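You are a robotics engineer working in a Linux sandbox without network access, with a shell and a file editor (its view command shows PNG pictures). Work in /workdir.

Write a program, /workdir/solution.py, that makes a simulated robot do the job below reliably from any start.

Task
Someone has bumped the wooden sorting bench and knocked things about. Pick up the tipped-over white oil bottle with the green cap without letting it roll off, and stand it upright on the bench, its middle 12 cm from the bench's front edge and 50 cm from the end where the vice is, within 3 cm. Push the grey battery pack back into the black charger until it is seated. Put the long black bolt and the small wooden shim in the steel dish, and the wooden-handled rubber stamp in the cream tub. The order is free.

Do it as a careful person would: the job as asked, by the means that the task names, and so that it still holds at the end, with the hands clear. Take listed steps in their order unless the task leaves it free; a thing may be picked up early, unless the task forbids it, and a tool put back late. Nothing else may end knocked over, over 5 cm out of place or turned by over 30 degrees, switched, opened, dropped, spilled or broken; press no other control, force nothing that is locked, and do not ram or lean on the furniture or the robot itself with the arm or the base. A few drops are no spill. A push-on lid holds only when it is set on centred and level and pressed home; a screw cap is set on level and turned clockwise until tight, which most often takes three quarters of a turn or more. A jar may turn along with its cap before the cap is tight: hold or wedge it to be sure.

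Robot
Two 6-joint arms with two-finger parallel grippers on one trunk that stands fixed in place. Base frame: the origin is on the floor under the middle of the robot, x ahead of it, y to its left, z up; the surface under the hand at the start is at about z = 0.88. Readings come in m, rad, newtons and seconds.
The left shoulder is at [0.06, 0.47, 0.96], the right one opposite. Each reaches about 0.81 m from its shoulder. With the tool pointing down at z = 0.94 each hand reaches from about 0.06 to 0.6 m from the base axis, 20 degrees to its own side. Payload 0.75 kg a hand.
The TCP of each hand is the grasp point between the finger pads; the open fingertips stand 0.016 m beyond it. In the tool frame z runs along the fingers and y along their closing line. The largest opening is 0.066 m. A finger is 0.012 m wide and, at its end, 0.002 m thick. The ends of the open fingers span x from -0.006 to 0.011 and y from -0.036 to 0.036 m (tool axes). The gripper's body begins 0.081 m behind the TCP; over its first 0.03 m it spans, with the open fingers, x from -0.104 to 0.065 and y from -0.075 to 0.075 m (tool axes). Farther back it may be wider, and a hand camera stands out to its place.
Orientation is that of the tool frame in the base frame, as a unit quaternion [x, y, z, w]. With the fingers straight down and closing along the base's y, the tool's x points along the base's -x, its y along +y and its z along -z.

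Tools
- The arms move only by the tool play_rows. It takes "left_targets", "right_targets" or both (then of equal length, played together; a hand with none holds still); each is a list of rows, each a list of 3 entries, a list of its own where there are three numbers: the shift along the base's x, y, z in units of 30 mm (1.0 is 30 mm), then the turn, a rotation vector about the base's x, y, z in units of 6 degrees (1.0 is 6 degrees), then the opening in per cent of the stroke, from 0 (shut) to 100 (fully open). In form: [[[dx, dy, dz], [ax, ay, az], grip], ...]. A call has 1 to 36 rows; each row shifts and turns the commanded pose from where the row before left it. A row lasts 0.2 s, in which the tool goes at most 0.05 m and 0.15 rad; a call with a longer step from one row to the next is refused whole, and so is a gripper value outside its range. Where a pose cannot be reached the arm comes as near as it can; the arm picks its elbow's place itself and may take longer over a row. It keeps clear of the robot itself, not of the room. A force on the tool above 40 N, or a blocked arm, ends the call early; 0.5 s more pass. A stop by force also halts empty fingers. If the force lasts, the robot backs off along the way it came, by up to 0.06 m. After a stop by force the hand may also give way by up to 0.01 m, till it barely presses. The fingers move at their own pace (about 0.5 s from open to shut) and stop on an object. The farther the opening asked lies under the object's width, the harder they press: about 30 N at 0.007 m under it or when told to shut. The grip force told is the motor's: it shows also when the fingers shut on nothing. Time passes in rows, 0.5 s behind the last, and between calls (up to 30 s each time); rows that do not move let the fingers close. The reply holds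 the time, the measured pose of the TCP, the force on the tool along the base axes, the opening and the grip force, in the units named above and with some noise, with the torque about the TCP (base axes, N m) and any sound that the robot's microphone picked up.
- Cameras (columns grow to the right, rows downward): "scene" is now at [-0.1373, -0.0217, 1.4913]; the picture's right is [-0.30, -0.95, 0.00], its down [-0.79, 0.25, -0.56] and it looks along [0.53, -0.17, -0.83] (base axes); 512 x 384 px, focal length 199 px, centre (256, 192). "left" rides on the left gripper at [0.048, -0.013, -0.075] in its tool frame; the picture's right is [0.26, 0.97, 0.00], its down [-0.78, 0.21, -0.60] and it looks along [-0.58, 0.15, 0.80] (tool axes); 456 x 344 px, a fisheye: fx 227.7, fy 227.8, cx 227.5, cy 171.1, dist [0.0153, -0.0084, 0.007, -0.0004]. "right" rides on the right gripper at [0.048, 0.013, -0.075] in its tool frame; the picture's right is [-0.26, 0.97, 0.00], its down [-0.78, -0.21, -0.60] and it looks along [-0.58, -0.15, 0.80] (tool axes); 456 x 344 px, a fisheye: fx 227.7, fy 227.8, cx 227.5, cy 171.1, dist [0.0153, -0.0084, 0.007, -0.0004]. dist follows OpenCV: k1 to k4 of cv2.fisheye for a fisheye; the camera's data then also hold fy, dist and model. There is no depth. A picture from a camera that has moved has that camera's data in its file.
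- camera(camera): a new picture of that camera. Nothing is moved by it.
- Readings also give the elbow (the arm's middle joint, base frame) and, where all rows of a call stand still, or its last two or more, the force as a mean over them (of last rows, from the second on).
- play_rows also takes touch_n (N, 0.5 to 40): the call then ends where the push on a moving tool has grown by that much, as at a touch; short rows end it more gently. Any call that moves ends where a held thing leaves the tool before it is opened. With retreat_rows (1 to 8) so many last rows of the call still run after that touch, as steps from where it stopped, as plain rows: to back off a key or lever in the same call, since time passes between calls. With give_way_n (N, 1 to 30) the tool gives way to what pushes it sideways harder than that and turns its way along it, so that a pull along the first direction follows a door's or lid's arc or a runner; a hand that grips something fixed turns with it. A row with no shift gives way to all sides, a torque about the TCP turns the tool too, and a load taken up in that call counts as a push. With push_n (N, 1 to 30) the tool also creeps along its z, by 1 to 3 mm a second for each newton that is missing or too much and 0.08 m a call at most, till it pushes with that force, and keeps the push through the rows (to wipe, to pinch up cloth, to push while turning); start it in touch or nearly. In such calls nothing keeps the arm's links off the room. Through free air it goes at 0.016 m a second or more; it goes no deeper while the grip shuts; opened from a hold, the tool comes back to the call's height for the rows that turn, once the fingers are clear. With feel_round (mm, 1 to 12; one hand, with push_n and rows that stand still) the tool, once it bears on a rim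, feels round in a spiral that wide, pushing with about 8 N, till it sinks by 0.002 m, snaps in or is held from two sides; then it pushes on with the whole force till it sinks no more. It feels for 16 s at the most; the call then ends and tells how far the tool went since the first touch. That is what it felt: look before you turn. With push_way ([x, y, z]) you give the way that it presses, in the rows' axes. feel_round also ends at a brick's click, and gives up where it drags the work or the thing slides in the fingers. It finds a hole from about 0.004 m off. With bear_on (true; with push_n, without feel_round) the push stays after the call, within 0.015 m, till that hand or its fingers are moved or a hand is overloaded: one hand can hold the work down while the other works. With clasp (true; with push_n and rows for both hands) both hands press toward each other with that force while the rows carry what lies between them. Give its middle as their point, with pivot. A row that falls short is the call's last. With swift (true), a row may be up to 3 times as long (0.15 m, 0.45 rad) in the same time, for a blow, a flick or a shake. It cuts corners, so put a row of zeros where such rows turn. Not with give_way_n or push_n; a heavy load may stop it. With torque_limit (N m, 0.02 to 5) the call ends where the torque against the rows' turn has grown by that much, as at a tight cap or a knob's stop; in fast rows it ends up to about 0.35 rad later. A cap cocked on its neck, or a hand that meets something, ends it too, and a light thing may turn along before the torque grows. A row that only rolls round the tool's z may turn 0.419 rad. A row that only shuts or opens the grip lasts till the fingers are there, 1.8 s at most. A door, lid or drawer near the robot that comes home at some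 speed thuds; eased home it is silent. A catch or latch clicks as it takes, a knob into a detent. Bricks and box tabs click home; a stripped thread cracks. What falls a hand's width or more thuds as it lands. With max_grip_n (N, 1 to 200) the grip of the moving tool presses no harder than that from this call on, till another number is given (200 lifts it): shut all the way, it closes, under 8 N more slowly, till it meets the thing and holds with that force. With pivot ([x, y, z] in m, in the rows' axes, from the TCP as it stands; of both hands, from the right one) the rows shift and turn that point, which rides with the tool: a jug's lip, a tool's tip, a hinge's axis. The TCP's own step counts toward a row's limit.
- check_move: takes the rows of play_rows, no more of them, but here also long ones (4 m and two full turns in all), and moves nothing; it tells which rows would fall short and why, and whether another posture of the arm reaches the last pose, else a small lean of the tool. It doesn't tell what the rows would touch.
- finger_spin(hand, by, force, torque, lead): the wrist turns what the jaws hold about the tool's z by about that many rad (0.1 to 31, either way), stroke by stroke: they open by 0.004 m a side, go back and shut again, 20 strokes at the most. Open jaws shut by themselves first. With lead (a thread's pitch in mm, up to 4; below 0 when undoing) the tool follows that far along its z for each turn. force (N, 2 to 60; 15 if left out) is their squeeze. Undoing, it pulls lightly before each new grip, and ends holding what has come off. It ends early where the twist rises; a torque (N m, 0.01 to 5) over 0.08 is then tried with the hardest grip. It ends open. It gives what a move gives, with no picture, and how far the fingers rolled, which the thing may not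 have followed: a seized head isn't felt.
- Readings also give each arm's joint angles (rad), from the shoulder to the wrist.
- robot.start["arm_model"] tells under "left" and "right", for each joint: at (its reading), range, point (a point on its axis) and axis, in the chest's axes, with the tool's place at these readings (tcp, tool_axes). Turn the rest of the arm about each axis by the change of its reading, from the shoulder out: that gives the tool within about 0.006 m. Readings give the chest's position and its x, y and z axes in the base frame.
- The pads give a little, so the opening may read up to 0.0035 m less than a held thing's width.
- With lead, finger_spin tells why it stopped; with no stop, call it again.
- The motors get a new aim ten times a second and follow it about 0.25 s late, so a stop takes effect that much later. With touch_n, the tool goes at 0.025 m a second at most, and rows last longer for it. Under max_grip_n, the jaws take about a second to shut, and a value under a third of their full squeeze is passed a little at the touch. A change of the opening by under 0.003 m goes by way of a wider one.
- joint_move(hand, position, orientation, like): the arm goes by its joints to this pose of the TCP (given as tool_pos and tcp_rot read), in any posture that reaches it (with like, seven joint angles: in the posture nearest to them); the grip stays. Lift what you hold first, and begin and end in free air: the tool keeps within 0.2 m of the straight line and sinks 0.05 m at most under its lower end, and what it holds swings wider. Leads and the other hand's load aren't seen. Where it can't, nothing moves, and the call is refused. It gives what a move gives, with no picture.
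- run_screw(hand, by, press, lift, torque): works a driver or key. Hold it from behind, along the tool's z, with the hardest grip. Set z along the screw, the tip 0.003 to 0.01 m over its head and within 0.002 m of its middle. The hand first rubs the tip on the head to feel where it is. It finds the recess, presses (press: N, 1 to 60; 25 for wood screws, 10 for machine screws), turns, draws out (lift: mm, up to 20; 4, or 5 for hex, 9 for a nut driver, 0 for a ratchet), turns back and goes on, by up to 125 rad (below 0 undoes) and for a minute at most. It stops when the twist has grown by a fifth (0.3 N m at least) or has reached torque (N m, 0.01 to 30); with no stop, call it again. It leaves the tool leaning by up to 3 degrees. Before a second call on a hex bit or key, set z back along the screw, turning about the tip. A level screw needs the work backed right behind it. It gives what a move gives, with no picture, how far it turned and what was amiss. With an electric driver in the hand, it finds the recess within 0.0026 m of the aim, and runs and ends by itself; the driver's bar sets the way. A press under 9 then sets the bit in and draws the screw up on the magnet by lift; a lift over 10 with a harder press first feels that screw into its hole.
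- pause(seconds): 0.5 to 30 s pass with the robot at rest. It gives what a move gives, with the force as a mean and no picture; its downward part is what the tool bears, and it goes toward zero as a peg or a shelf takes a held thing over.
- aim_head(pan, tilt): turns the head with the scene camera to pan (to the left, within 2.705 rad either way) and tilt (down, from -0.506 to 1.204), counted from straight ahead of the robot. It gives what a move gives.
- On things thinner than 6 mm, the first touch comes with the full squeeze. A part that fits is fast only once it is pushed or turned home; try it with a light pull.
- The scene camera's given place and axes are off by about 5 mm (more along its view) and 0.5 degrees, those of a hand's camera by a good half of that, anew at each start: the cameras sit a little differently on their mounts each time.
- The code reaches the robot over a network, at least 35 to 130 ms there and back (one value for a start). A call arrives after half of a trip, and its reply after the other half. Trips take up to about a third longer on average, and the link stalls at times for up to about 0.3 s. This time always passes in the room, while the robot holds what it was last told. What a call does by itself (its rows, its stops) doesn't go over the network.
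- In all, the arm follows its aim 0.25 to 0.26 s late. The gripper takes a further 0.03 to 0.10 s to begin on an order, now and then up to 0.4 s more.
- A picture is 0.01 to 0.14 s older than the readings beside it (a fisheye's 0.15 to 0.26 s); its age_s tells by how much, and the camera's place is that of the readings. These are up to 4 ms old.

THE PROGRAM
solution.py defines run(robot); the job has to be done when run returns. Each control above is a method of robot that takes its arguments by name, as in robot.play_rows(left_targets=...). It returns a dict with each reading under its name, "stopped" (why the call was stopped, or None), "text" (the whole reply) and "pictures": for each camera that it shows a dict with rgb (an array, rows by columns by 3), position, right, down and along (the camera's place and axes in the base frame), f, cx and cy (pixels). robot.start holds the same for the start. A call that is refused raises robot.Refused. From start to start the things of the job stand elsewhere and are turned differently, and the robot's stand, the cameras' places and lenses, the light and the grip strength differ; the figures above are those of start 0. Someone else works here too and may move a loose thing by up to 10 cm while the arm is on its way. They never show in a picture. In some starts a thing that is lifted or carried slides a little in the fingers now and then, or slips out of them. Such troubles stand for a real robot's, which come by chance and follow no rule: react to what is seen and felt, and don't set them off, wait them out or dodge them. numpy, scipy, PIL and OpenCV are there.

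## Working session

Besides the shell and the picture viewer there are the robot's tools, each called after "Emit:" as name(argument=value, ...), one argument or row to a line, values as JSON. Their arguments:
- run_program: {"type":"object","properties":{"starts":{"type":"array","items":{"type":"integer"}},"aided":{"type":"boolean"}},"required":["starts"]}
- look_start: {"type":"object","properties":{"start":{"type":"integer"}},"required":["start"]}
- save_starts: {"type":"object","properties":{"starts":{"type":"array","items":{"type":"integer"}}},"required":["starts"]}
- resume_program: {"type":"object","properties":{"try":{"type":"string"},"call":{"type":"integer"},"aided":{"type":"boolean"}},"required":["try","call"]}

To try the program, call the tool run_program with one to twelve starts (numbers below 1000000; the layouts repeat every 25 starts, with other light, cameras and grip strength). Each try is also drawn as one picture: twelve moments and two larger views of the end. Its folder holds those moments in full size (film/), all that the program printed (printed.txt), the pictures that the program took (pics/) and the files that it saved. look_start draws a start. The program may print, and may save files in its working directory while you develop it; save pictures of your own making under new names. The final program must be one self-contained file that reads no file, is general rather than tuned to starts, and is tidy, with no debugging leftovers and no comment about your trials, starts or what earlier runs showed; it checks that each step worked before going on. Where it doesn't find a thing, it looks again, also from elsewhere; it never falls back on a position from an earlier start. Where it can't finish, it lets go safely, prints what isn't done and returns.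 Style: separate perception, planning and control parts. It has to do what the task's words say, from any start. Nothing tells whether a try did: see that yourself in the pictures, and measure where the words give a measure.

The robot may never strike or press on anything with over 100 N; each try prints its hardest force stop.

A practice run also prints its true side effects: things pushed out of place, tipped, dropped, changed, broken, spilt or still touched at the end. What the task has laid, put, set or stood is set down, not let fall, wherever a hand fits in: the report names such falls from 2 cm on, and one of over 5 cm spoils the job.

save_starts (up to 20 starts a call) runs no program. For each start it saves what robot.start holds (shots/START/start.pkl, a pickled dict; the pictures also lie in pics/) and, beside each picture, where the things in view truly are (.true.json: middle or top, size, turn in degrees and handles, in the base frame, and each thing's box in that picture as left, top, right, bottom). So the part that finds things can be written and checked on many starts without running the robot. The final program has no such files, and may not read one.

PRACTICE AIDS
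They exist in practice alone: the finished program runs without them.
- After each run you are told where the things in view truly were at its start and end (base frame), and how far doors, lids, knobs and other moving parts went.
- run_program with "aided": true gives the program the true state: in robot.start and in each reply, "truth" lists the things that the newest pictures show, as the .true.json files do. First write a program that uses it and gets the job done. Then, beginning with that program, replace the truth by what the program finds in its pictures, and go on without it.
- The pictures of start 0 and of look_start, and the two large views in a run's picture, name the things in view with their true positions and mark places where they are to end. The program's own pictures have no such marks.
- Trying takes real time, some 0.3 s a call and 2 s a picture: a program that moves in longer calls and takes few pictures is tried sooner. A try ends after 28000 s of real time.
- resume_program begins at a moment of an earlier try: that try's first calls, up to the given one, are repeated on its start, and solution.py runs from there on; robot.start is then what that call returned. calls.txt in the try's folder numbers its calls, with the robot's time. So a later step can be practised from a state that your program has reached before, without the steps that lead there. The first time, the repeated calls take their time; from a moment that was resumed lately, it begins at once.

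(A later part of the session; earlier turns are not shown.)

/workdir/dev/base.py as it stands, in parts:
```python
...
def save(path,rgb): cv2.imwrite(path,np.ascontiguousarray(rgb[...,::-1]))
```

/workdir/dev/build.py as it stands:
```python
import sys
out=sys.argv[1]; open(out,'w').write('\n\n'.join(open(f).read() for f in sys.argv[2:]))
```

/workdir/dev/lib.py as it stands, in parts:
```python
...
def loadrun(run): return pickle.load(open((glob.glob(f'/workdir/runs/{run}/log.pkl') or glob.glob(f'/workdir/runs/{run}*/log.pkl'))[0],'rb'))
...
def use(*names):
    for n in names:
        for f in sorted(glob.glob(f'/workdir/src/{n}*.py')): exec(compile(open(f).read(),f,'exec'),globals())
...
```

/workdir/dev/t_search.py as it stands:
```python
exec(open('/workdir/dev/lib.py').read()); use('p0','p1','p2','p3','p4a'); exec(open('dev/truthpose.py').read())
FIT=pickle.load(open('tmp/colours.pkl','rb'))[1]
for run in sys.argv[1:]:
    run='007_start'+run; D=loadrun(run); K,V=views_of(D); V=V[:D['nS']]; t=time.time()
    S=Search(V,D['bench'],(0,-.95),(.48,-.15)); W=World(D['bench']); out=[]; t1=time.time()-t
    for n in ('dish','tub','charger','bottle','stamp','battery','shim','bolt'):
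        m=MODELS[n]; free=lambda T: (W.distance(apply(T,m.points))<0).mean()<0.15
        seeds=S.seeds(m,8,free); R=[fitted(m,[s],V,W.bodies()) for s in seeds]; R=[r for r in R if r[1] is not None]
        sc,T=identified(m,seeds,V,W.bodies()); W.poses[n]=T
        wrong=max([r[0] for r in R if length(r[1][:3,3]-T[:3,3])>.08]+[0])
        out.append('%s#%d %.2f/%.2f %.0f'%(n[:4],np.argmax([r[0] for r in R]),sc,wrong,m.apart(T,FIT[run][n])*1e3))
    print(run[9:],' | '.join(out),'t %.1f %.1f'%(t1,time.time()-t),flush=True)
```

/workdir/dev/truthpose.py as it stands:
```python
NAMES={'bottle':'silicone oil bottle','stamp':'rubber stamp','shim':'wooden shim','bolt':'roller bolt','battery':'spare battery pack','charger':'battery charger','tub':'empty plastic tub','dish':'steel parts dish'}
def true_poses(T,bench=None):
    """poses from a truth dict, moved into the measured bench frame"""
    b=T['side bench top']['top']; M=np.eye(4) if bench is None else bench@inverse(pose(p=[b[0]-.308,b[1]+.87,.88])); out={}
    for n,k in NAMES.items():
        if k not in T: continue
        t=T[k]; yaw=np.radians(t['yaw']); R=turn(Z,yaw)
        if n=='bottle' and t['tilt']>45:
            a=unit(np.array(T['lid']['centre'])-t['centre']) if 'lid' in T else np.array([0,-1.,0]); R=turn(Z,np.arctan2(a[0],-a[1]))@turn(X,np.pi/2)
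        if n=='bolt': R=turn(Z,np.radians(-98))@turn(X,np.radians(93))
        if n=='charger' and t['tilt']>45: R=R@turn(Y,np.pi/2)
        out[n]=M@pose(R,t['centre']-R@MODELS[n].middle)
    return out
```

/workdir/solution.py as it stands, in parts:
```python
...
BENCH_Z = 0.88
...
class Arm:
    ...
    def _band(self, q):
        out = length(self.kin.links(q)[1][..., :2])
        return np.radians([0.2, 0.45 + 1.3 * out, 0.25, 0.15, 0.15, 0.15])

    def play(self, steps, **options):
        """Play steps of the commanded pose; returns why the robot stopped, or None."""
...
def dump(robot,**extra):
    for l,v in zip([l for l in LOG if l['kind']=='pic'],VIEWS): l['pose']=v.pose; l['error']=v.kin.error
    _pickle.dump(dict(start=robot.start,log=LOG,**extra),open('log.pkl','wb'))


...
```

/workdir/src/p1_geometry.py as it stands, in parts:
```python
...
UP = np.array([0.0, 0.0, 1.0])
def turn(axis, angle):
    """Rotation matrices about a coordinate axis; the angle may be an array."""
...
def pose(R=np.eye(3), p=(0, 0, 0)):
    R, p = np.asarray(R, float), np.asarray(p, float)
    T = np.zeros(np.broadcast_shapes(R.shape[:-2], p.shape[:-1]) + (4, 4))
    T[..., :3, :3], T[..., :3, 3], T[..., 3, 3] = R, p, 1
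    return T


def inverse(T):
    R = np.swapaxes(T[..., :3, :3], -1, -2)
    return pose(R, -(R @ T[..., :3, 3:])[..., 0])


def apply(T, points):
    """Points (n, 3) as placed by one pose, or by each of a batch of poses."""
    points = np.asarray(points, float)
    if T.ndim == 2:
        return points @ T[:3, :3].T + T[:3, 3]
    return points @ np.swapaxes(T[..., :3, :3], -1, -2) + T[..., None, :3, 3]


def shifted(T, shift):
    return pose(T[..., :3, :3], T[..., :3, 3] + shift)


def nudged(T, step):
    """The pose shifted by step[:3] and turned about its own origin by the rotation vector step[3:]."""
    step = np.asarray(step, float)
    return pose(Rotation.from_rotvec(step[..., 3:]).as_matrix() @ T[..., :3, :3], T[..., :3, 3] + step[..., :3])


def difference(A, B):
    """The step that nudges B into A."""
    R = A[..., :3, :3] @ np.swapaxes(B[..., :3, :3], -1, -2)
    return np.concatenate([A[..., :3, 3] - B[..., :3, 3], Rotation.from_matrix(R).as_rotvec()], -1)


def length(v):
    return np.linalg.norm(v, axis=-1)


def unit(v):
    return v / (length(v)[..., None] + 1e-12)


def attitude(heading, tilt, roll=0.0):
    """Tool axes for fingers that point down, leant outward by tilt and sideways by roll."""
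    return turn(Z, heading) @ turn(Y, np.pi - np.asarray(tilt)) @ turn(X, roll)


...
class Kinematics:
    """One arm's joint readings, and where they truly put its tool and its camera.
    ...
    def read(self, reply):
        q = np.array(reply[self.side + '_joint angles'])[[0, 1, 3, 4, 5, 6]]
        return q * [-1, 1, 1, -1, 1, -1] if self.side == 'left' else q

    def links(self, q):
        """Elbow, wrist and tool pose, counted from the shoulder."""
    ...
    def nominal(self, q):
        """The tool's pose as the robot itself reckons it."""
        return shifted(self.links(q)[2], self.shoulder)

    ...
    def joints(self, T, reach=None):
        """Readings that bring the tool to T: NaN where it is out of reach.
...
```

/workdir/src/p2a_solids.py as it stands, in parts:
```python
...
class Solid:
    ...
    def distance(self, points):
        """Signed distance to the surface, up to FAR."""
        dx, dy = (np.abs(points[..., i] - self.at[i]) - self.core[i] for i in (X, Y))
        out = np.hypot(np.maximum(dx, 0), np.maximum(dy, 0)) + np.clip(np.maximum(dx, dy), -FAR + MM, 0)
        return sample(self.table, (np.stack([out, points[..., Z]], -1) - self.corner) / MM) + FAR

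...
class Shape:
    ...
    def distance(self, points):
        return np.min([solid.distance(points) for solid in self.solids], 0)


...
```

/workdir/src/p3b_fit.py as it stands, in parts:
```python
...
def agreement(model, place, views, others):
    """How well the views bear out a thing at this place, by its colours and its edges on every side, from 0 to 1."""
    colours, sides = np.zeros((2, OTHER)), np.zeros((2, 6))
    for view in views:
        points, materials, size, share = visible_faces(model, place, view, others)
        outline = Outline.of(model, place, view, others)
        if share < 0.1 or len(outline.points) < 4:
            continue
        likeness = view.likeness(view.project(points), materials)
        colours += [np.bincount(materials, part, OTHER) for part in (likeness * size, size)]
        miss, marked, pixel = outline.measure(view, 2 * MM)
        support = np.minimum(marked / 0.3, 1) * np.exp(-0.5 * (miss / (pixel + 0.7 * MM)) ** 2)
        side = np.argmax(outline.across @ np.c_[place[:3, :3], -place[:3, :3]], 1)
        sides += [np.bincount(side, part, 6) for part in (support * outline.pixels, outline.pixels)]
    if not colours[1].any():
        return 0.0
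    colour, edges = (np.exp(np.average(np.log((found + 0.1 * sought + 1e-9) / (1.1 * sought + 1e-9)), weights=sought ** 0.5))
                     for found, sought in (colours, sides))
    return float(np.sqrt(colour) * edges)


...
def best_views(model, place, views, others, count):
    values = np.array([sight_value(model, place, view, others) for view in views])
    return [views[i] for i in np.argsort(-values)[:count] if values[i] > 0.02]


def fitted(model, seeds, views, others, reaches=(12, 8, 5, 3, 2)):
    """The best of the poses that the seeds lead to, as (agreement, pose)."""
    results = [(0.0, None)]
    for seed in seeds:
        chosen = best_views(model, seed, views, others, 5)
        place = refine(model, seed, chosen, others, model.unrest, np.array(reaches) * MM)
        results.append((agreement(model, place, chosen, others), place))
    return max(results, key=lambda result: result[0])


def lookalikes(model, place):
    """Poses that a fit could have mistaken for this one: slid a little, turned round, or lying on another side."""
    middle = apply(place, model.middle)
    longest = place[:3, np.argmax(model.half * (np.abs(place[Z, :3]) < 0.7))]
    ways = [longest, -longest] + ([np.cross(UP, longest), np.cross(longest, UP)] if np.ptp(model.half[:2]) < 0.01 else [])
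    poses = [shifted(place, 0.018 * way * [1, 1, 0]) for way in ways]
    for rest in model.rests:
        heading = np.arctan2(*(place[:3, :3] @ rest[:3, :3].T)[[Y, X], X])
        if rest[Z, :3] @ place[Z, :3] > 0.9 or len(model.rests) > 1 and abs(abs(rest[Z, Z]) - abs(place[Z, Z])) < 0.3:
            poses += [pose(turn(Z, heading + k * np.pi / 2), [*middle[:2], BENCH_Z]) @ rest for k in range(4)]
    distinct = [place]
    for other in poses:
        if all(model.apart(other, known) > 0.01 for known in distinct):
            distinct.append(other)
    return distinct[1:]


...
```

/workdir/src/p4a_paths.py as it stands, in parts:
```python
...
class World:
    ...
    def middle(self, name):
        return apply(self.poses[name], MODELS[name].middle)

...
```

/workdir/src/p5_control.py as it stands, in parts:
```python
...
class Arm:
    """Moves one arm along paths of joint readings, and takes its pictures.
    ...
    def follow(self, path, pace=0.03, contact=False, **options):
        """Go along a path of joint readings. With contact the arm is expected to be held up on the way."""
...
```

View /workdir/tmp/a.png

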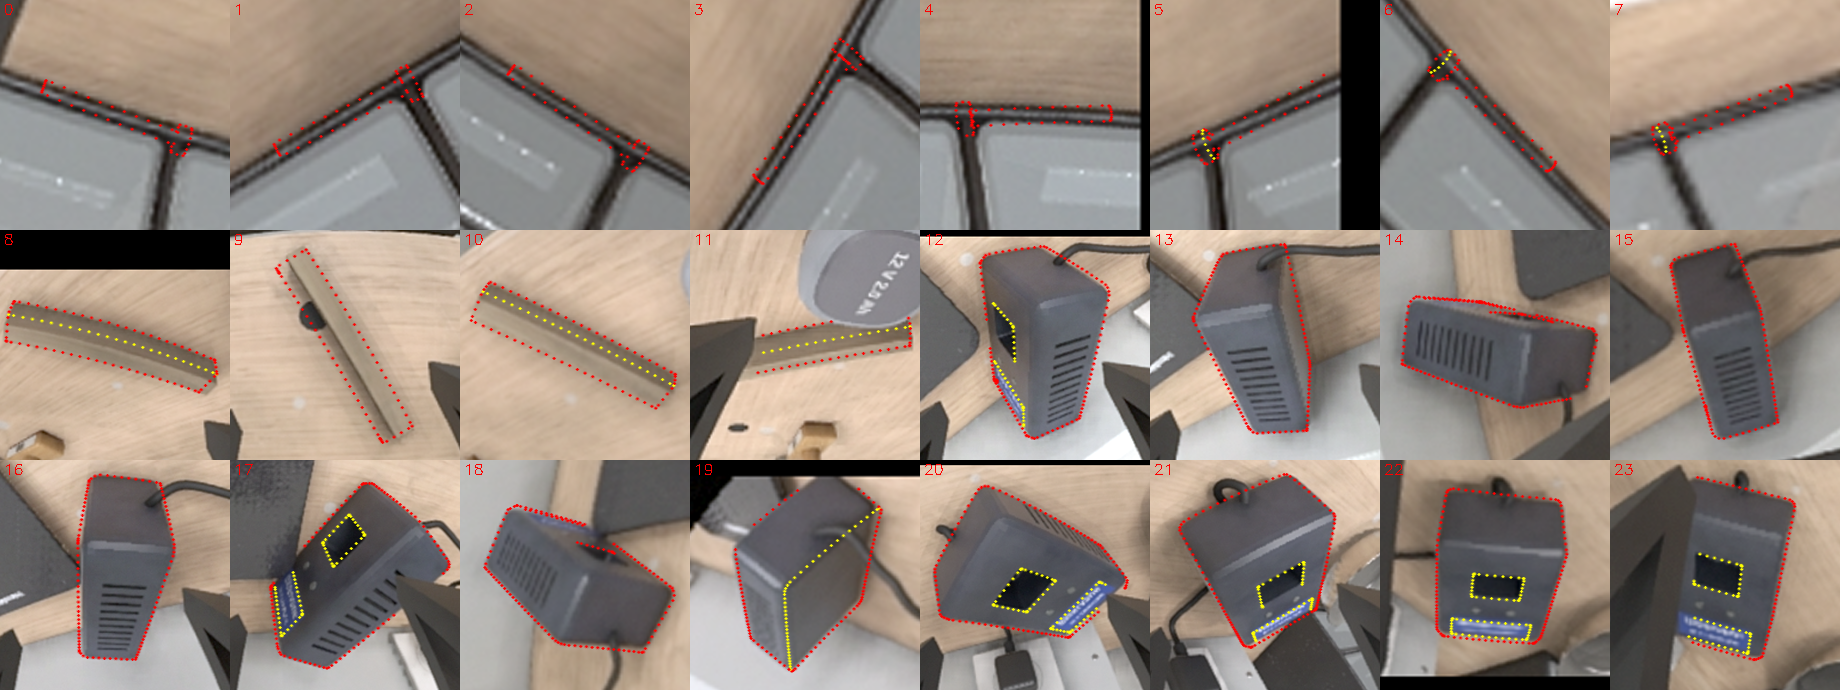

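```bash
cd /workdir && python3 - <<'E'
p='src/p3b_fit.py'; s=open(p).read()
s=s.replace("support = np.minimum(marked / 0.3, 1) *","support = np.clip(marked / 0.24 - 0.35, 0, 1) *")
s=s.replace('''        if rest[Z, :3] @ place[Z, :3] > 0.9 or len(model.rests) > 1 and abs(abs(rest[Z, Z]) - abs(place[Z, Z])) < 0.3:
            poses += [pose(turn(Z, heading + k * np.pi / 2), [*middle[:2], BENCH_Z]) @ rest for k in range(4)]
''','''        turned = [pose(turn(Z, heading + k * np.pi / 2), [*middle[:2], BENCH_Z]) @ rest for k in range(4)]
        poses += [other for other in turned if np.abs(model.distance(apply(inverse(place) @ other, model.hull))).max() < 0.015]
''')
s=s.replace("chosen = best_views(model, seed, views, others, 5)","chosen = best_views(model, seed, views, others, 7)")
open(p,'w').write(s)
E
sed -i 's/free=lambda T: (W.distance(apply(T,m.points))<0).mean()<0.15/free=lambda T: (W.distance(apply(T,m.points))<0.004).mean()<0.25/; s/R=\[fitted(m,\[s\],V,W.bodies()) for s in seeds\]/R=[fitted(m,[s],V,W.bodies()) for s in seeds[:8 if n=="bolt" else 1]]/' dev/t_search.py
export OMP_NUM_THREADS=1; (python3 dev/t_search.py 0 1 2 3 4 5 > tmp/o1.txt 2>&1 &  python3 dev/t_search.py 6 7 8 9 10 11 > tmp/o2.txt 2>&1; wait); cat tmp/o1.txt tmp/o2.txt | sed 's/#0//g; s/\/0.00//g'
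cat > tmp/x.py <<'E'
exec(open('/workdir/dev/lib.py').read()); use('p0','p1')
E=[]
for i in range(12):
    D=loadrun('007_start%d'%i); K={h:Kinematics(h,D['start']) for h in ('right','left')}
    for l in D['log']:
        if l['kind']!='follow' or l['reply']['stopped']: continue
        k=K[l['side']]; g=l['path'][-1]; p=np.vstack([l['q0'],l['path']]); d=np.diff(p,axis=0)
        last=np.array([next((np.sign(x) for x in d[::-1,j] if abs(x)>.002),0) for j in range(6)])
        E.append(np.r_[np.degrees(l['q']-g),last,difference(k.nominal(l['q']),k.nominal(g))[:3]*1e3,length(k.links(g)[1][:2]),i])
E=np.array(E); print(len(E))
for j in range(6):
    print(j,[(s,np.percentile(E[E[:,6+j]==s,j],[5,25,50,75,95]).round(2).tolist()) for s in (-1,1)])
print(np.percentile(E[:,12:15],[5,25,50,75,95],axis=0).T)
E
python3 tmp/x.py
```

```text
0 dish 0.54 3 | tub 0.65 3 | char 0.83 1 | bott 0.73 0 | stam 0.70 3 | batt 0.67 0 | shim 0.82 0 | bolt 0.85/0.57 0 t 0.6 16.5
1 dish 0.55 1 | tub 0.67 91 | char 0.85 1 | bott 0.80 0 | stam 0.74 1 | batt 0.70 0 | shim 0.72 0 | bolt#1 0.87/0.61 0 t 0.5 16.3
2 dish 0.57 1 | tub 0.68 2 | char 0.88 1 | bott 0.80 0 | stam 0.75 1 | batt 0.69 0 | shim 0.72 1 | bolt 0.85/0.63 0 t 0.5 17.3
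3 dish 0.53 1 | tub 0.65 1 | char 0.82 1 | bott 0.79 1 | stam 0.73 1 | batt 0.74 0 | shim 0.82 0 | bolt#1 0.86/0.65 0 t 0.5 19.0
4 dish 0.62 2 | tub 0.65 2 | char 0.76 79 | bott 0.62 1 | stam 0.72 2 | batt 0.64 0 | shim 0.81 0 | bolt#1 0.82/0.62 0 t 0.5 19.0
5 dish 0.57 2 | tub 0.64 2 | char 0.78 1 | bott 0.70 0 | stam 0.74 1 | batt 0.66 1 | shim 0.79 0 | bolt 0.85/0.60 8 t 0.5 18.7
6 dish 0.57 3 | tub 0.63 3 | char 0.78 2 | bott 0.73 1 | stam 0.73 1 | batt 0.70 1 | shim 0.76 0 | bolt 0.85/0.63 0 t 0.5 16.4
7 dish 0.60 2 | tub 0.67 2 | char 0.87 1 | bott 0.70 1 | stam 0.77 1 | batt 0.72 0 | shim 0.72 0 | bolt#6 0.84/0.65 0 t 0.5 17.4
8 dish 0.61 0 | tub 0.68 2 | char 0.82 1 | bott 0.83 0 | stam 0.73 3 | batt 0.65 0 | shim 0.82 0 | bolt 0.88/0.58 0 t 0.5 17.2
9 dish 0.54 1 | tub 0.61 3 | char 0.84 0 | bott 0.73 0 | stam 0.74 1 | batt 0.66 1 | shim 0.88 0 | bolt 0.80/0.38 0 t 0.5 19.9
10 dish 0.53 2 | tub 0.64 2 | char 0.73 79 | bott 0.65 1 | stam 0.71 0 | batt 0.70 0 | shim 0.76 0 | bolt#1 0.84/0.58 0 t 0.5 20.6
11 dish 0.54 3 | tub 0.64 4 | char 0.78 8 | bott 0.66 1 | stam 0.73 1 | batt 0.67 0 | shim 0.90 0 | bolt#1 0.84/0.61 0 t 0.6 18.9
514
0 [(-1, [-1.13, -0.65, -0.32, 0.09, 0.78]), (1, [-0.76, -0.16, 0.3, 0.62, 1.22])]
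1 [(-1, [-0.38, 0.31, 0.95, 1.51, 2.54]), (1, [-0.69, 0.1, 0.63, 1.32, 3.66])]
2 [(-1, [-8.03, -2.31, -0.65, 0.38, 1.89]), (1, [-5.32, -2.9, -0.92, -0.09, 0.61])]
3 [(-1, [-1.84, -1.09, -0.36, 0.61, 1.48]), (1, [-1.61, -0.38, 0.4, 1.15, 2.01])]
4 [(-1, [-0.67, 0.01, 0.53, 1.89, 4.32]), (1, [-0.74, 0.66, 1.5, 2.54, 5.92])]
5 [(-1, [-1.93, -0.72, -0.07, 0.58, 1.65]), (1, [-1.58, -0.47, 0.01, 0.43, 1.66])]
[[ -2.98  -1.13  -0.03   1.21   3.21]
 [ -3.34  -1.25   0.03   1.16   3.59]
 [-11.01  -4.81  -0.34   4.42  13.64]]
```

```bash
cd /workdir && head -c 900 runs/007_start0/calls.txt; ls runs/007_start0; cat > tmp/x.py <<'E'
exec(open('/workdir/dev/lib.py').read()); use('p0','p1','p2','p3a','p5')
class Fake:
    def __init__(s,st): s.start=st
    def play_rows(s,**k):
        for r in list(k.values())[0]: s.C=nudged(s.C,np.r_[np.array(r[0])*.03,np.radians(np.array(r[1])*6)])
        return s.next
E=[]
for i in range(12):
    D=loadrun('007_start%d'%i)
    for h in ('right','left'):
        F=Fake(D['start']); a=Arm(F,h); F.C=a.kin.nominal(a.q); k=a.kin
        for n,l in enumerate([l for l in D['log'] if l['kind']=='follow' and l['side']==h]):
            F.next=l['reply']; q0=a.q; a.follow(l['path'],.04)
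            if l['reply']['stopped']: break
            qc=k.joints(F.C); g=l['path'][-1]; p=np.vstack([q0,l['path']]); d=np.diff(p,axis=0)
            last=np.array([next((np.sign(x) for x in d[::-1,j] if abs(x)>.002),0) for j in range(6)])
            E.append(np.r_[i,k.sign,n,a.q,np.degrees(a.q-qc),last,difference(k.nominal(a.q),F.C)*1e3,np.degrees(a.aim-qc)])
E=np.array(E); np.save('tmp/ctl.npy',E)
for e in E[(E[:,0]==0)&(E[:,1]==-1)][:16]: print(e[3:9],e[9:15].round(1),e[15:21].astype(int),e[21:27].round(0))
for j in range(6):
    print(j,[(s,np.nanpercentile(E[E[:,15+j]==s,9+j],[5,25,50,75,95]).round(2).tolist()) for s in (-1,1)])
print(np.isnan(E[:,9]).sum())
E
python3 tmp/x.py
```

```text
1 3.0 s play_rows
2 5.5 s play_rows
3 6.8 s aim_head
4 6.8 s camera
5 10.6 s play_rows
6 10.7 s camera
7 14.7 s play_rows
8 14.7 s camera
9 17.7 s play_rows
10 17.8 s camera
11 20.4 s play_rows
12 20.4 s camera
13 23.0 s play_rows
14 23.1 s camera
15 26.5 s play_rows
16 26.5 s camera
17 30.3 s play_rows
18 30.4 s camera
19 32.6 s play_rows
20 32.6 s camera
21 36.6 s play_rows
22 36.7 s camera
23 42.1 s play_rows
24 44.3 s play_rows
25 44.4 s camera
26 49.2 s play_rows
27 49.2 s camera
28 53.4 s play_rows
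29 53.5 s camera
30 56.7 s play_rows
31 56.7 s camera
32 58.5 s play_rows
33 58.6 s camera
34 61.8 s play_rows
35 61.8 s camera
36 64.8 s play_rows
37 64.9 s camera
38 68.9 s play_rows
39 68.9 s camera
40 72.9 s play_rows
41 73.0 s camera
42 77.7 s play_rows
43 77.7 s camera
44 82.5 s play_rows
45 82.6 s camera
46 87.6 s play_rows
47 95.9 s play_rows
48 95.9 s camera
49 99.0 s play_rows
calls.txt
film
film.png
log.pkl
pics
printed.txt
solution.py
[-0.95 -0.35  1.58  0.01  1.9  -0.05] [-0.7  0.8 -0.7  0.4 -0.2 -0.7] [-1 -1  1  0  0 -1] [ 1. -5.  0.  2. -6.  3.]
[-0.44 -0.46  2.03  0.02  1.3   0.87] [-0.1  0.3 -0.2 -0.5  0.3 -0.2] [ 1 -1  1  0 -1  1] [-1. -2. -1. -6. 11.  1.]
[-0.46 -0.04  1.71  0.48  1.57 -1.48] [-0.6 -0.   0.5  0.5  0.7 -0.1] [ 0  1 -1  1  1 -1] [-4. -1. -1. 17. 11. -5.]
[-0.13  0.41  1.07  0.38  1.99  0.75] [-0.1 -0.6  0.9 -0.3 -0.5  0.2] [ 1  1 -1 -1  1  1] [-2. -1. -0. -6. -1. -9.]
[-0.08 -0.05  1.5  -0.23  1.96 -0.53] [-0.5  1.3 -0.8  0.9  0.4 -0.4] [ 1 -1  1 -1 -1 -1] [ 4. -0. -3. 19. 15. -2.]
[ 0.01 -0.23  1.76  0.07  1.77 -0.41] [-0.6  0.8 -0.5  0.6  0.5 -0.4] [ 1 -1  1  1 -1  1] [ 2. -1. -1. 12. 13. -2.]
[0.14 0.23 1.25 0.57 1.8  1.08] [ 0.2 -0.4  0.7 -0.8 -0.3  0.3] [ 1  1 -1  1  0  1] [ -2.  -1.  -2. -15.   1.  -5.]
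[0.5  0.12 1.34 0.21 2.   0.34] [-0.1  1.1 -0.1  0.2 -0.5  0.4] [ 1 -1  1 -1  1 -1] [  4.   2.  -6.  -3.  10. -10.]
[ 0.51  0.22  1.39  0.54  1.5  -1.39] [-0.3  0.1 -0.4  0.3  1.   0.2] [ 0  1  1  1 -1 -1] [-1. -2.  2. -1. 13. -0.]
[ 0.88  0.64  0.62 -0.01  1.64  0.78] [ 0.  -0.7  2.4 -0.2 -1.4  0.1] [ 1  1 -1 -1  1  1] [-0. -1. -5. -5.  0. -2.]
[ 0.94  0.74  0.52 -0.59  1.94 -1.36] [-0.5  1.3 -1.9  0.9  1.6 -1. ] [ 1  0  1 -1  1 -1] [-0. -1. -4. -4. 30. -4.]
[ 1.26  0.32  1.11 -0.4   1.69  1.36] [ 0.3  2.  -0.2 -0.8  0.3 -0.1] [ 1 -1  1  1 -1  1] [  1.   4. -14. -38.  -1.   2.]
[-0.96 -0.32  1.54  0.02  1.93 -0.04] [ 0.   1.3 -0.9  0.2 -0.5 -0.1] [-1 -1  1  1  1 -1] [ 5. -6. -1.  0. -3.  2.]
[ 0.29 -0.29  2.16 -0.25  1.19  0.55] [-0.1 -1.3  0.   0.2  0.4 -0.6] [ 1  1  1 -1 -1  1] [ -2.  -0.   6.   6. -12.   5.]
[-0.28  0.03  1.91  0.38  1.48 -0.69] [-0.2 -0.4 -0.3  0.5  0.4  0.1] [-1  1  1  1 -1 -1] [ 0.  1.  4.  8. -7. -6.]
[ 0.67 -0.1   1.96 -0.2   1.19 -1.03] [-0.6 -0.3 -0.9  1.4  1.2 -1.4] [ 1  1  1 -1 -1 -1] [-1.  0.  5. 12. 16.  2.]
0 [(-1, [-0.9, -0.22, 0.09, 0.39, 0.94]), (1, [-0.79, -0.49, -0.18, 0.1, 1.3])]
1 [(-1, [-0.03, 1.11, 1.48, 2.11, 2.62]), (1, [-1.48, -0.79, -0.32, -0.01, 0.77])]
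2 [(-1, [-0.99, 0.05, 0.94, 1.6, 4.79]), (1, [-2.34, -0.88, -0.22, 0.44, 1.56])]
3 [(-1, [-1.12, -0.37, 0.23, 0.82, 1.22]), (1, [-1.27, -0.63, 0.02, 0.47, 0.89])]
4 [(-1, [-1.07, -0.29, 0.2, 0.98, 2.29]), (1, [-2.06, -0.52, -0.13, 0.42, 1.56])]
5 [(-1, [-1.17, -0.42, -0.03, 0.29, 1.1]), (1, [-1.28, -0.47, -0.09, 0.2, 0.94])]
5
```

```bash
cd /workdir && cat > tmp/x.py <<'E'
exec(open('/workdir/dev/lib.py').read()); use('p0','p1','p2','p3a','p5')
from scipy.optimize import least_squares
class Fake:
    def __init__(s,st): s.start=st
    def play_rows(s,**k):
        for r in list(k.values())[0]: s.C=nudged(s.C,np.r_[np.array(r[0])*.03,np.radians(np.array(r[1])*6)]); s.hist.append(s.C)
        return s.next
G=[]
for i in range(12):
    D=loadrun('007_start%d'%i)
    for h in ('right','left'):
        F=Fake(D['start']); a=Arm(F,h); k=a.kin; T0=k.nominal(a.q); F.C=pose(attitude(0,0),T0[:3,3]); F.hist=[F.C]; idx=[];Q=[]
        for n,l in enumerate([l for l in D['log'] if l['kind']=='follow' and l['side']==h]):
            F.next=l['reply']; a.follow(l['path'],.04)
            if l['reply']['stopped']: break
            idx.append(len(F.hist)-1); Q.append(a.q)
        G.append((k,np.array(F.hist),np.array(idx),np.array(Q),T0))
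def feats(k,H,idx,Q,off,band):
    qc=k.joints(shifted(H,off),0.6055)
    s=np.zeros(6); out=[]
    for j in range(1,len(qc)):
        s=np.clip(s+np.nan_to_num(qc[j]-qc[j-1])/band,-1,1); out.append(s)
    return qc[idx],np.array(out)[idx-1]
band=np.radians([.25,.9,.3,.2,.2,.2])
offs=np.zeros((len(G),3))
def design(k,Q,s):
    el,wr,T=k.links(Q); rad=np.c_[np.cos(Q[:,0]),np.sin(Q[:,0]),0*Q[:,0]]
    com=wr+.09*T[:,:3,2]; ro=lambda p:(p*rad).sum(1)
    ax3=unit(wr-el); ax4=unit(np.cross(ax3,T[:,:3,2])); tq=np.cross(T[:,:3,2],-UP); tq2=np.cross(T[:,:3,0],-UP); one=np.ones(len(Q))
    return [np.c_[s[:,0],s[:,0]*ro(com)],np.c_[s[:,1],s[:,1]*ro(com),one,ro(com)],np.c_[s[:,2],s[:,2]*ro(com-el),one,ro(com-el)],np.c_[s[:,3],(tq*ax3).sum(1),(tq2*ax3).sum(1)],np.c_[s[:,4],one,(tq*ax4).sum(1),(tq2*ax4).sum(1)],np.c_[s[:,5],(tq2*T[:,:3,2]).sum(1)]]
for it in range(6):
    A=[[] for _ in range(6)];B=[];ok=[]
    for g,o in zip(G,offs):
        k,H,idx,Q,T0=g; qc,s=feats(k,H,idx,Q,o,band); d=design(k,Q,s)
        for j in range(6): A[j].append(d[j])
        B.append(np.degrees(Q-qc)); ok.append(Q[:,2]>.8)
    B=np.vstack(B); ok=np.concatenate(ok); co=[np.linalg.lstsq(np.vstack(A[j])[ok],B[ok,j],rcond=None)[0] for j in range(6)]
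    R=B-np.stack([np.vstack(A[j])@co[j] for j in range(6)],1); n=0; PE=[]
    for gi,g in enumerate(G):
        k,Q=g[0],g[3]; r=np.radians(R[n:n+len(Q)]); n+=len(Q); e=difference(k.nominal(Q),k.nominal(Q-r)); offs[gi]+=np.median(e[:,:3],0); PE.append(e)
    print(it,R[ok].std(0),np.vstack(PE)[ok].std(0)*1e3)
for j in range(6): print(j,co[j])
for g,o in zip(G[:8],offs): print((g[4][:3,3]*1e3).round(1),(o*1e3).round(1))
print('far',R[~ok].std(0),np.vstack(PE)[~ok].std(0)*1e3)
E
python3 tmp/x.py
```

```text
0 [0.44 0.58 1.15 0.6  1.07 3.07] [ 1.8   1.98  3.79 16.77 15.83 51.21]
1 [0.37 0.52 1.02 0.59 0.98 3.06] [ 1.74  1.46  3.28 16.69 15.81 51.23]
2 [0.37 0.52 1.03 0.59 0.99 3.06] [ 1.74  1.43  3.25 16.67 15.79 51.26]
3 [0.36 0.52 1.02 0.59 0.98 3.06] [ 1.75  1.41  3.23 16.68 15.8  51.29]
4 [0.36 0.53 1.02 0.6  0.98 3.07] [ 1.77  1.41  3.23 16.69 15.83 51.31]
5 [0.36 0.53 1.03 0.6  0.98 3.07] [ 1.79  1.42  3.24 16.7  15.86 51.33]
0 [ 0.15 -0.75]
1 [-1.14  0.16 -0.09  2.76]
2 [-0.39  0.16 -3.31  8.24]
3 [-0.14  0.53  0.15]
4 [-0.09  1.26  0.35  0.33]
5 [-0.23 -1.28]
[ 351.4 -380.9 1153. ] [-1.3 -0.4 -2.5]
[ 300.5  470.5 1158.1] [-0.4 -1.5 -3. ]
[ 299.2 -189.9 1153. ] [-1.3 -1.8 -1.1]
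[ 300.5  469.9 1158.1] [ 2.   0.4 -7.2]
[ 292.3 -199.6 1152.5] [-1.3 -1.6 -1.7]
[ 300.2  469.9 1157.6] [-0.2 -1.3 -3.3]
[ 266.9 -642.3 1144.7] [ 0.3  1.9 -3.3]
[ 309.8  172.1 1152.8] [-0.5  2.2  1.3]
far [0.49 1.34 2.82 1.28 2.05 5.78] [ 2.29  1.97  4.55 41.15 31.76 81.61]
```

```bash
cd /workdir && python3 - <<'E'
s=open('tmp/x.py').read()
s=s.replace("F.C=pose(attitude(0,0),T0[:3,3])","F.C=T0")
s=s.replace("qc=k.joints(shifted(H,off),0.6055)","qc=k.joints(shifted(H,off[:3])@nudged(np.eye(4),np.r_[0,0,0,off[3:]]),0.6055)").replace("offs=np.zeros((len(G),3))","offs=np.zeros((len(G),6))")
s=s.replace("offs[gi]+=np.median(e[:,:3],0)","offs[gi]+=np.r_[np.median(e[:,:3],0),np.median(np.einsum('nij,ni->nj',k.nominal(Q)[:,:3,:3],e[:,3:]),0)]")
s=s.replace("print((g[4][:3,3]*1e3).round(1),(o*1e3).round(1))","print((g[4][:3,3]*1e3).round(1),Rotation.from_matrix(g[4][:3,:3]).as_quat()*1e3,(o*1e3).round(1))").replace("range(6):\n    A=","range(10):\n    A=")
s+='''
PE=np.vstack(PE); Q=np.vstack([g[3] for g in G]); gi=np.concatenate([[i]*len(g[3]) for i,g in enumerate(G)])
print([ (i,round(float(np.abs(PE[(gi==i)&ok,2]).mean()*1e3),1)) for i in range(len(G))])
for i in (0,5):
  for q,r,p in list(zip(Q[gi==i],R[gi==i],PE[gi==i]))[:14]: print(q,r.round(1),(p*1e3).round(0))
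'''
open('tmp/x.py','w').write(s)
E
python3 tmp/x.py | tail -47
```

```text
7 [0.32 0.44 0.83 0.48 0.8  2.67] [ 1.74  1.37  3.27 10.24 17.48 46.73]
8 [0.32 0.44 0.84 0.49 0.8  2.68] [ 1.75  1.36  3.29 10.29 17.5  46.74]
9 [0.32 0.44 0.85 0.49 0.8  2.68] [ 1.76  1.37  3.31 10.35 17.53 46.74]
0 [-0.19  0.25]
1 [-1.2   0.21 -0.19  3.11]
2 [ 0.16 -1.69 -3.92  9.55]
3 [-0.16  0.59  0.03]
4 [-0.09  1.24  0.19 -0.09]
5 [ 0.06 -1.83]
[ 351.4 -380.9 1153. ] [ -0.2  999.98  -2.73  -5.65] [ -1.1  -0.4  -3.8  -8.1 -12.2  -0.5]
[ 300.5  470.5 1158.1] [  0.5  999.99  -0.01  -3.7 ] [  0.2  -1.7  -3.6   0.9 -12.8   2.3]
[ 299.2 -189.9 1153. ] [ -1.   999.99  -3.19  -2.73] [ -0.8  -2.2  -1.9 -12.1 -10.    1. ]
[ 300.5  469.9 1158.1] [ -0.32 999.99   0.95  -3.7 ] [   2.9    1.9   -8.2   31.   -64.2 -427.7]
[ 292.3 -199.6 1152.5] [ -0.82 999.98  -4.08  -4.77] [ -1.5  -2.2  -2.4 -11.7 -11.3   2.8]
[ 300.2  469.9 1157.6] [  2.18 999.99   0.95  -4.7 ] [  0.6  -0.5  -3.6   1.7 -13.4  -1. ]
[ 266.9 -642.3 1144.7] [ -0.72 999.91   7.71 -10.76] [ 0.9  1.  -3.4  6.8 -8.9 -2.5]
[ 309.8  172.1 1152.8] [  0.   999.99   3.99  -3.34] [  0.4   2.3   0.6  17.3 -11.5  -0.5]
far [0.4  1.03 1.88 1.06 1.22 3.22] [ 1.93  1.6   4.74  9.55  8.93 50.2 ]
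[(0, 1.8), (1, 1.0), (2, 1.4), (3, 2.7), (4, 2.2), (5, 1.7), (6, 2.4), (7, 2.6), (8, 2.1), (9, 1.7), (10, 1.9), (11, 1.4), (12, 2.5), (13, 1.4), (14, 2.0), (15, 1.9), (16, 2.8), (17, 2.0), (18, 4.7), (19, 2.1), (20, 2.1), (21, 2.8), (22, 1.8), (23, 1.7)]
[-0.95 -0.35  1.58  0.01  1.9  -0.05] [-0.1 -0.3 -0.4  0.  -0.2 -0.1] [  0.  -1.   3. -12.  -9.   1.]
[-0.44 -0.46  2.03  0.02  1.3   0.87] [ 0.1 -0.7 -0.2 -0.2  0.2 -0.6] [ -1.   0.   5. -11. -10.  11.]
[-0.46 -0.04  1.71  0.48  1.57 -1.48] [-0.2  0.1  0.6  0.3 -0.3  0.5] [ -1.  -0.  -3.   9.   8. -15.]
[-0.13  0.41  1.07  0.38  1.99  0.75] [ 0.1  0.3 -0.1  0.1  0.1  0.6] [ 1.  1. -2. -1.  8. -7.]
[-0.08 -0.05  1.5  -0.23  1.96 -0.53] [ 0.1 -0.1 -0.3 -0.1  0.1 -0.2] [ 0.  0.  2. -1. -6.  4.]
[ 0.01 -0.23  1.76  0.07  1.77 -0.41] [ 0.1 -0.5 -0.2  0.2  0.1 -0.2] [ -1.   1.   3.   4. -10.   6.]
[0.14 0.23 1.25 0.57 1.8  1.08] [ 0.3  0.5 -0.1  0.1 -0.   0.5] [ 1.  2. -2. -1. 10. -2.]
[0.5  0.12 1.34 0.21 2.   0.34] [ 0.1 -0.1 -0.1  0.1 -0.1  0.5] [-0.  1.  1.  1. -5. -7.]
[ 0.51  0.22  1.39  0.54  1.5  -1.39] [ 0.   0.1  0.1 -0.  -0.1  0.9] [ -0.   0.  -1.  -5.   9. -14.]
[ 0.88  0.64  0.62 -0.01  1.64  0.78] [-0.   1.1 -1.8 -0.2  0.8 -0.4] [ 3.  1. -1. -4. -4.  5.]
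[ 0.94  0.74  0.52 -0.59  1.94 -1.36] [-0.2  1.5 -2.4 -0.5  0.9 -1.3] [  3.   0.  -1. -10.   4.   5.]
[ 1.26  0.32  1.11 -0.4   1.69  1.36] [ 0.   0.5 -0.8 -0.3  0.5 -0.8] [ 1.  1.  1. -8. -2.  9.]
[-0.96 -0.32  1.54  0.02  1.93 -0.04] [ 0.6  0.3 -0.6 -0.2 -0.6  0.5] [  4.  -2.   2. -15.  -6.   0.]
[ 0.29 -0.29  2.16 -0.25  1.19  0.55] [ 0.1 -0.3  0.3 -0.   0.5 -0.4] [-3. -0. -0. -4.  8.  7.]
[ 0.94 -0.35  1.59 -0.    1.91  0.04] [ 0.2 -0.  -0.2 -0.   0.2  0.1] [-1.  0.  1. -0. -1.  1.]
[-0.3   0.4   1.07 -0.51  1.82 -1.06] [-0.   0.1  0.9 -0.2 -0.3  0.1] [-1. -0. -4. -1. 11.  0.]
[-0.3   0.3   1.24 -0.52  1.35  1.09] [ 0.1  0.1 -0.1  0.1  0.1 -0.9] [ 0.  1. -0.  1.  8. 12.]
[-0.36  0.34  1.02 -0.17  1.83  0.35] [-0.1  0.1  0.2  0.1 -0.2  0.5] [ 0. -0. -2.  2.  2. -9.]
[-0.41 -0.03  1.59 -0.09  1.42  0.44] [ 0.  -0.4  0.   0.2 -0.2 -0.2] [  0.   1.   3.  -1. -10.   3.]
[-0.65  0.21  1.37 -0.58  1.37  1.05] [ 0.  -0.   0.5 -0.  -0.4 -0.6] [ 0.  0. -2.  2.  7. 13.]
[-0.76  0.41  1.09 -0.44  1.33  0.59] [-0.1 -0.3  0.4  0.2 -0.5  0.1] [-0. -0.  1. -2. -8.  0.]
[-0.94  0.38  0.98  0.33  1.75  1.06] [ 0.2  0.4 -0.2 -0.1 -0.1  0.1] [ 2. -1. -2. -0.  2. -0.]
[-0.98  0.69  0.59  0.15  1.5  -0.32] [-0.1  0.3 -0.4 -0.  -0.2  0.5] [  0.  -2.  -1.  -1.  -4. -10.]
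[-1.38  0.54  0.81  0.53  1.49 -0.93] [-0.1  0.7 -1.   0.   0.3  0.9] [ -0.  -3.  -0.   7.  -3. -13.]
[ 0.96 -0.33  1.52 -0.02  1.94  0.03] [ 0.1 -0.1 -0.3 -0.1 -0.2  0. ] [ 0.  1.  2.  8. -7.  1.]
[-0.57  0.64  0.9  -0.17  1.54 -0.98] [-0.  -0.6  0.5 -0.   0.   0.3] [-2.  1.  2. -1. -0. -5.]
[-0.45  0.48  1.2  -0.49  1.28  1.19] [ 0.  -0.4  0.7  0.1 -0.5 -0.6] [-1.  1. -0.  1.  2. 13.]
[-0.65  0.82  0.54 -0.28  1.25  0.47] [ 0.   0.2 -1.   0.   0.  -0.2] [ 2. -1.  4. -8. -9.  4.]
```

```bash
cd /workdir && cat > dev/ex6.py <<'E'
def run(robot):
    import pickle
    out=[]
    for h in ('right','left'):
        a=Arm(robot,h); k=a.kin; s=k.sign
        for T in (pose(attitude(-s*.3,0),[.36,.38*s,1.06]),pose(attitude(-s*.9,.2),[.38,.07*s,1.04]),pose(attitude(-s*.85,.7),[.5,-.03*s,1.05])):
            g=k.joints(T); a.follow(np.linspace(a.q,g,20),.03)
            amp=np.radians([.8,2.2,1.4,.8,.8,.8]); aim=a.aim.copy(); rec=[]
            for d in [1]*6+[-1]*12+[1]*12+[-1]*6:
                new=aim+d*amp/6; a.play(difference(k.nominal(new),k.nominal(aim))[None]); aim=new
                rec.append(np.r_[aim,a.q,a.reply[h+'_wrist_force']])
            robot.pause(seconds=1.5); a.play(np.zeros((1,6))); rec.append(np.r_[aim,a.q,a.reply[h+'_wrist_force']])
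            out.append((h,np.array(rec))); a.aim=np.clip(aim,a.q-a._band(a.q),a.q+a._band(a.q))
        a.follow(np.linspace(a.q,k.joints(pose(attitude(s*.9,0),[.2,.66*s,1.16])),20),.04)
    pickle.dump(out,open('log.pkl','wb'))
E
python3 dev/build.py solution.py src/p0* src/p1* src/p2* src/p3* src/p4* src/p5* dev/ex6.py
```

```text
(no output)
```

Emit:
run_program(
  starts=[0,1,2],
  aided=true,
)

```text
start 0: the program ran to its end; ended at 214 s after 236 calls; force stops 0; side effects: none; picture: runs/008_start0/film.png
truly, at the start (base frame, m): battery charger middle [0.589, -0.253, 0.904], turned -64.0 degrees; roller bolt middle [0.382, -0.055, 0.884], turned -90.0 degrees; steel parts dish middle [0.605, -0.074, 0.901], turned 6.0 degrees; wooden shim middle [0.3, -0.17, 0.89], turned 29.0 degrees; silicone oil bottle middle [0.344, -0.437, 0.902], turned 2.0 degrees; side bench top top [0.538, -0.52, 0.88], turned -90.0 degrees; rubber stamp middle [0.35, -0.32, 0.919], turned -90.0 degrees; empty plastic tub middle [0.397, 0.108, 0.91], turned 145.0 degrees; lid middle [0.344, -0.494, 0.902], turned 2.0 degrees; vice jaw middle [0.233, 0.22, 0.95], slid to -0.0 (shut 0.0, open 0.08); parts scale middle [0.55, -0.5, 0.889], turned -90.0 degrees; vice screw bar middle [0.158, 0.22, 0.926], turned to -0.0 degrees (shut 0.0, open 200.0); spare battery pack middle [0.29, -0.07, 0.907], turned -90.0 degrees; ink pad middle [0.31, -0.68, 0.888], turned -90.0 degrees; battery charger plug middle [0.727, -0.25, 0.942], turned -90.0 degrees
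truly, at the end (base frame, m): battery charger middle [0.589, -0.253, 0.904], turned -64.0 degrees; roller bolt middle [0.382, -0.055, 0.884], turned -90.0 degrees; steel parts dish middle [0.605, -0.074, 0.901], turned 6.0 degrees; wooden shim middle [0.3, -0.17, 0.89], turned 29.0 degrees; silicone oil bottle middle [0.344, -0.437, 0.902], turned 2.0 degrees; side bench top top [0.538, -0.52, 0.88], turned -90.0 degrees; rubber stamp middle [0.35, -0.32, 0.919], turned -90.0 degrees; empty plastic tub middle [0.397, 0.108, 0.91], turned 145.0 degrees; ink pad middle [0.31, -0.68, 0.888], turned -90.0 degrees; lid middle [0.344, -0.494, 0.902], turned 2.0 degrees; motor test switch middle [0.43, -0.8, 0.951], turned to 0.0 degrees (shut 0.0, open 60.0); parts scale tare button middle [0.464, -0.555, 0.899], slid to -0.0 (shut 0.0, open 0.002)
truly, parts that move: vice jaw slides from 0 (shut) to 80 (open) mm: -0 at the start, -0 to -0 on the way, -0 at the end; vice screw bar turns from 0 (shut) to 200 (open) degrees: -0 at the start, -0 to -0 on the way, -0 at the end; left side bench drawer slides from 0 (shut) to 385 (open) mm: 0 at the start, 0 to 0 on the way, 0 at the end; second right small parts cabinet drawer slides from 0 (shut) to 125 (open) mm: 0 at the start, 0 to 0 on the way, 0 at the end; third right small parts cabinet drawer slides from 0 (shut) to 125 (open) mm: 0 at the start, 0 to 0 on the way, 0 at the end; second third small parts cabinet drawer slides from 0 (shut) to 125 (open) mm: 0 at the start, 0 to 0 on the way, 0 at the end; third third small parts cabinet drawer slides from 0 (shut) to 125 (open) mm: 0 at the start, 0 to 0 on the way, 0 at the end; top right small parts cabinet drawer slides from 0 (shut) to 125 (open) mm: 0 at the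 start, 0 to 0 on the way, 0 at the end

start 1: the program ran to its end; ended at 234 s after 236 calls; force stops 0; side effects: none; picture: runs/008_start1/film.png
truly, at the start (base frame, m): battery charger middle [0.567, -0.262, 0.904], turned -72.0 degrees; roller bolt middle [0.432, -0.005, 0.884], turned -90.0 degrees; steel parts dish middle [0.63, -0.065, 0.901], turned -27.0 degrees; wooden shim middle [0.467, -0.12, 0.89], turned -49.0 degrees; silicone oil bottle middle [0.394, -0.387, 0.902], turned 2.0 degrees; side bench top top [0.588, -0.47, 0.88], turned -90.0 degrees; rubber stamp middle [0.4, -0.269, 0.919], turned -90.0 degrees; empty plastic tub middle [0.498, 0.122, 0.91], turned -116.0 degrees; vice jaw middle [0.283, 0.27, 0.95], slid to -0.0 (shut 0.0, open 0.08); spare battery pack middle [0.34, -0.02, 0.907], turned -90.0 degrees; vice screw bar middle [0.208, 0.27, 0.926], turned to -0.0 degrees (shut 0.0, open 200.0); lid middle [0.394, -0.444, 0.902], turned 2.0 degrees
truly, at the end (base frame, m): battery charger middle [0.567, -0.262, 0.904], turned -72.0 degrees; roller bolt middle [0.432, -0.005, 0.884], turned -90.0 degrees; steel parts dish middle [0.63, -0.065, 0.901], turned -27.0 degrees; wooden shim middle [0.467, -0.12, 0.89], turned -49.0 degrees; silicone oil bottle middle [0.394, -0.387, 0.902], turned 2.0 degrees; side bench top top [0.588, -0.47, 0.88], turned -90.0 degrees; rubber stamp middle [0.4, -0.269, 0.919], turned -90.0 degrees; empty plastic tub middle [0.498, 0.122, 0.91], turned -116.0 degrees; ink pad middle [0.36, -0.63, 0.888], turned -90.0 degrees; motor test switch middle [0.48, -0.75, 0.951], turned to 0.0 degrees (shut 0.0, open 60.0); lid middle [0.394, -0.444, 0.902], turned 2.0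 degrees
truly, parts that move: vice jaw slides from 0 (shut) to 80 (open) mm: -0 at the start, -0 to -0 on the way, -0 at the end; vice screw bar turns from 0 (shut) to 200 (open) degrees: -0 at the start, -0 to -0 on the way, -0 at the end; motor test switch turns from 0 (shut) to 60 (open) degrees: 0 at the start, 0 to 0 on the way, 0 at the end; left side bench drawer slides from 0 (shut) to 385 (open) mm: 0 at the start, 0 to 0 on the way, 0 at the end; second right small parts cabinet drawer slides from 0 (shut) to 125 (open) mm: 0 at the start, 0 to 0 on the way, 0 at the end; third right small parts cabinet drawer slides from 0 (shut) to 125 (open) mm: 0 at the start, 0 to 0 on the way, 0 at the end; top right small parts cabinet drawer slides from 0 (shut) to 125 (open) mm: 0 at the start, 0 to 0 on the way, 0 at the end; second third small parts cabinet drawer slides from 0 (shut) to 125 (open) mm: 0 at the start, 0 to 0 on the way, 0 at the end

start 2: the program ran to its end; ended at 213 s after 236 calls; force stops 0; side effects: none; picture: runs/008_start2/film.png
truly, at the start (base frame, m): battery charger middle [0.53, -0.196, 0.904], turned -69.0 degrees; roller bolt middle [0.432, -0.005, 0.884], turned -90.0 degrees; steel parts dish middle [0.579, -0.03, 0.901], turned -93.0 degrees; wooden shim middle [0.295, -0.232, 0.89], turned 89.0 degrees; silicone oil bottle middle [0.394, -0.387, 0.902], turned 2.0 degrees; side bench top top [0.588, -0.47, 0.88], turned -90.0 degrees; rubber stamp middle [0.4, -0.27, 0.919], turned -90.0 degrees; empty plastic tub middle [0.489, 0.131, 0.91], turned 144.0 degrees; vice jaw middle [0.283, 0.27, 0.95], slid to -0.0 (shut 0.0, open 0.08); spare battery pack middle [0.34, -0.02, 0.907], turned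 -90.0 degrees; vice screw bar middle [0.208, 0.27, 0.926], turned to -0.0 degrees (shut 0.0, open 200.0); lid middle [0.394, -0.444, 0.902], turned 2.0 degrees
truly, at the end (base frame, m): battery charger middle [0.53, -0.196, 0.904], turned -69.0 degrees; roller bolt middle [0.432, -0.005, 0.884], turned -90.0 degrees; steel parts dish middle [0.579, -0.03, 0.901], turned -93.0 degrees; wooden shim middle [0.295, -0.232, 0.89], turned 89.0 degrees; silicone oil bottle middle [0.394, -0.387, 0.902], turned 2.0 degrees; side bench top top [0.588, -0.47, 0.88], turned -90.0 degrees; rubber stamp middle [0.4, -0.27, 0.919], turned -90.0 degrees; empty plastic tub middle [0.489, 0.131, 0.91], turned 144.0 degrees; ink pad middle [0.36, -0.63, 0.888], turned -90.0 degrees; motor test switch middle [0.48, -0.75, 0.951], turned to 0.0 degrees (shut 0.0, open 60.0); lid middle [0.394, -0.444, 0.902], turned 2.0 degrees; parts scale tare button middle [0.514, -0.505, 0.899], slid to -0.0 (shut 0.0, open 0.002)
truly, parts that move: vice jaw slides from 0 (shut) to 80 (open) mm: -0 at the start, -0 to -0 on the way, -0 at the end; vice screw bar turns from 0 (shut) to 200 (open) degrees: -0 at the start, -0 to -0 on the way, -0 at the end; motor test switch turns from 0 (shut) to 60 (open) degrees: 0 at the start, 0 to 0 on the way, 0 at the end; left side bench drawer slides from 0 (shut) to 385 (open) mm: 0 at the start, 0 to 0 on the way, 0 at the end; second right small parts cabinet drawer slides from 0 (shut) to 125 (open) mm: 0 at the start, 0 to 0 on the way, 0 at the end; third right small parts cabinet drawer slides from 0 (shut) to 125 (open) mm: 0 at the start, 0 to 0 on the way, 0 at the end; top right small parts cabinet drawer slides from 0 (shut) to 125 (open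) mm: 0 at the start, 0 to 0 on the way, 0 at the end; second third small parts cabinet drawer slides from 0 (shut) to 125 (open) mm: 0 at the start, 0 to 0 on the way, 0 at the end
```

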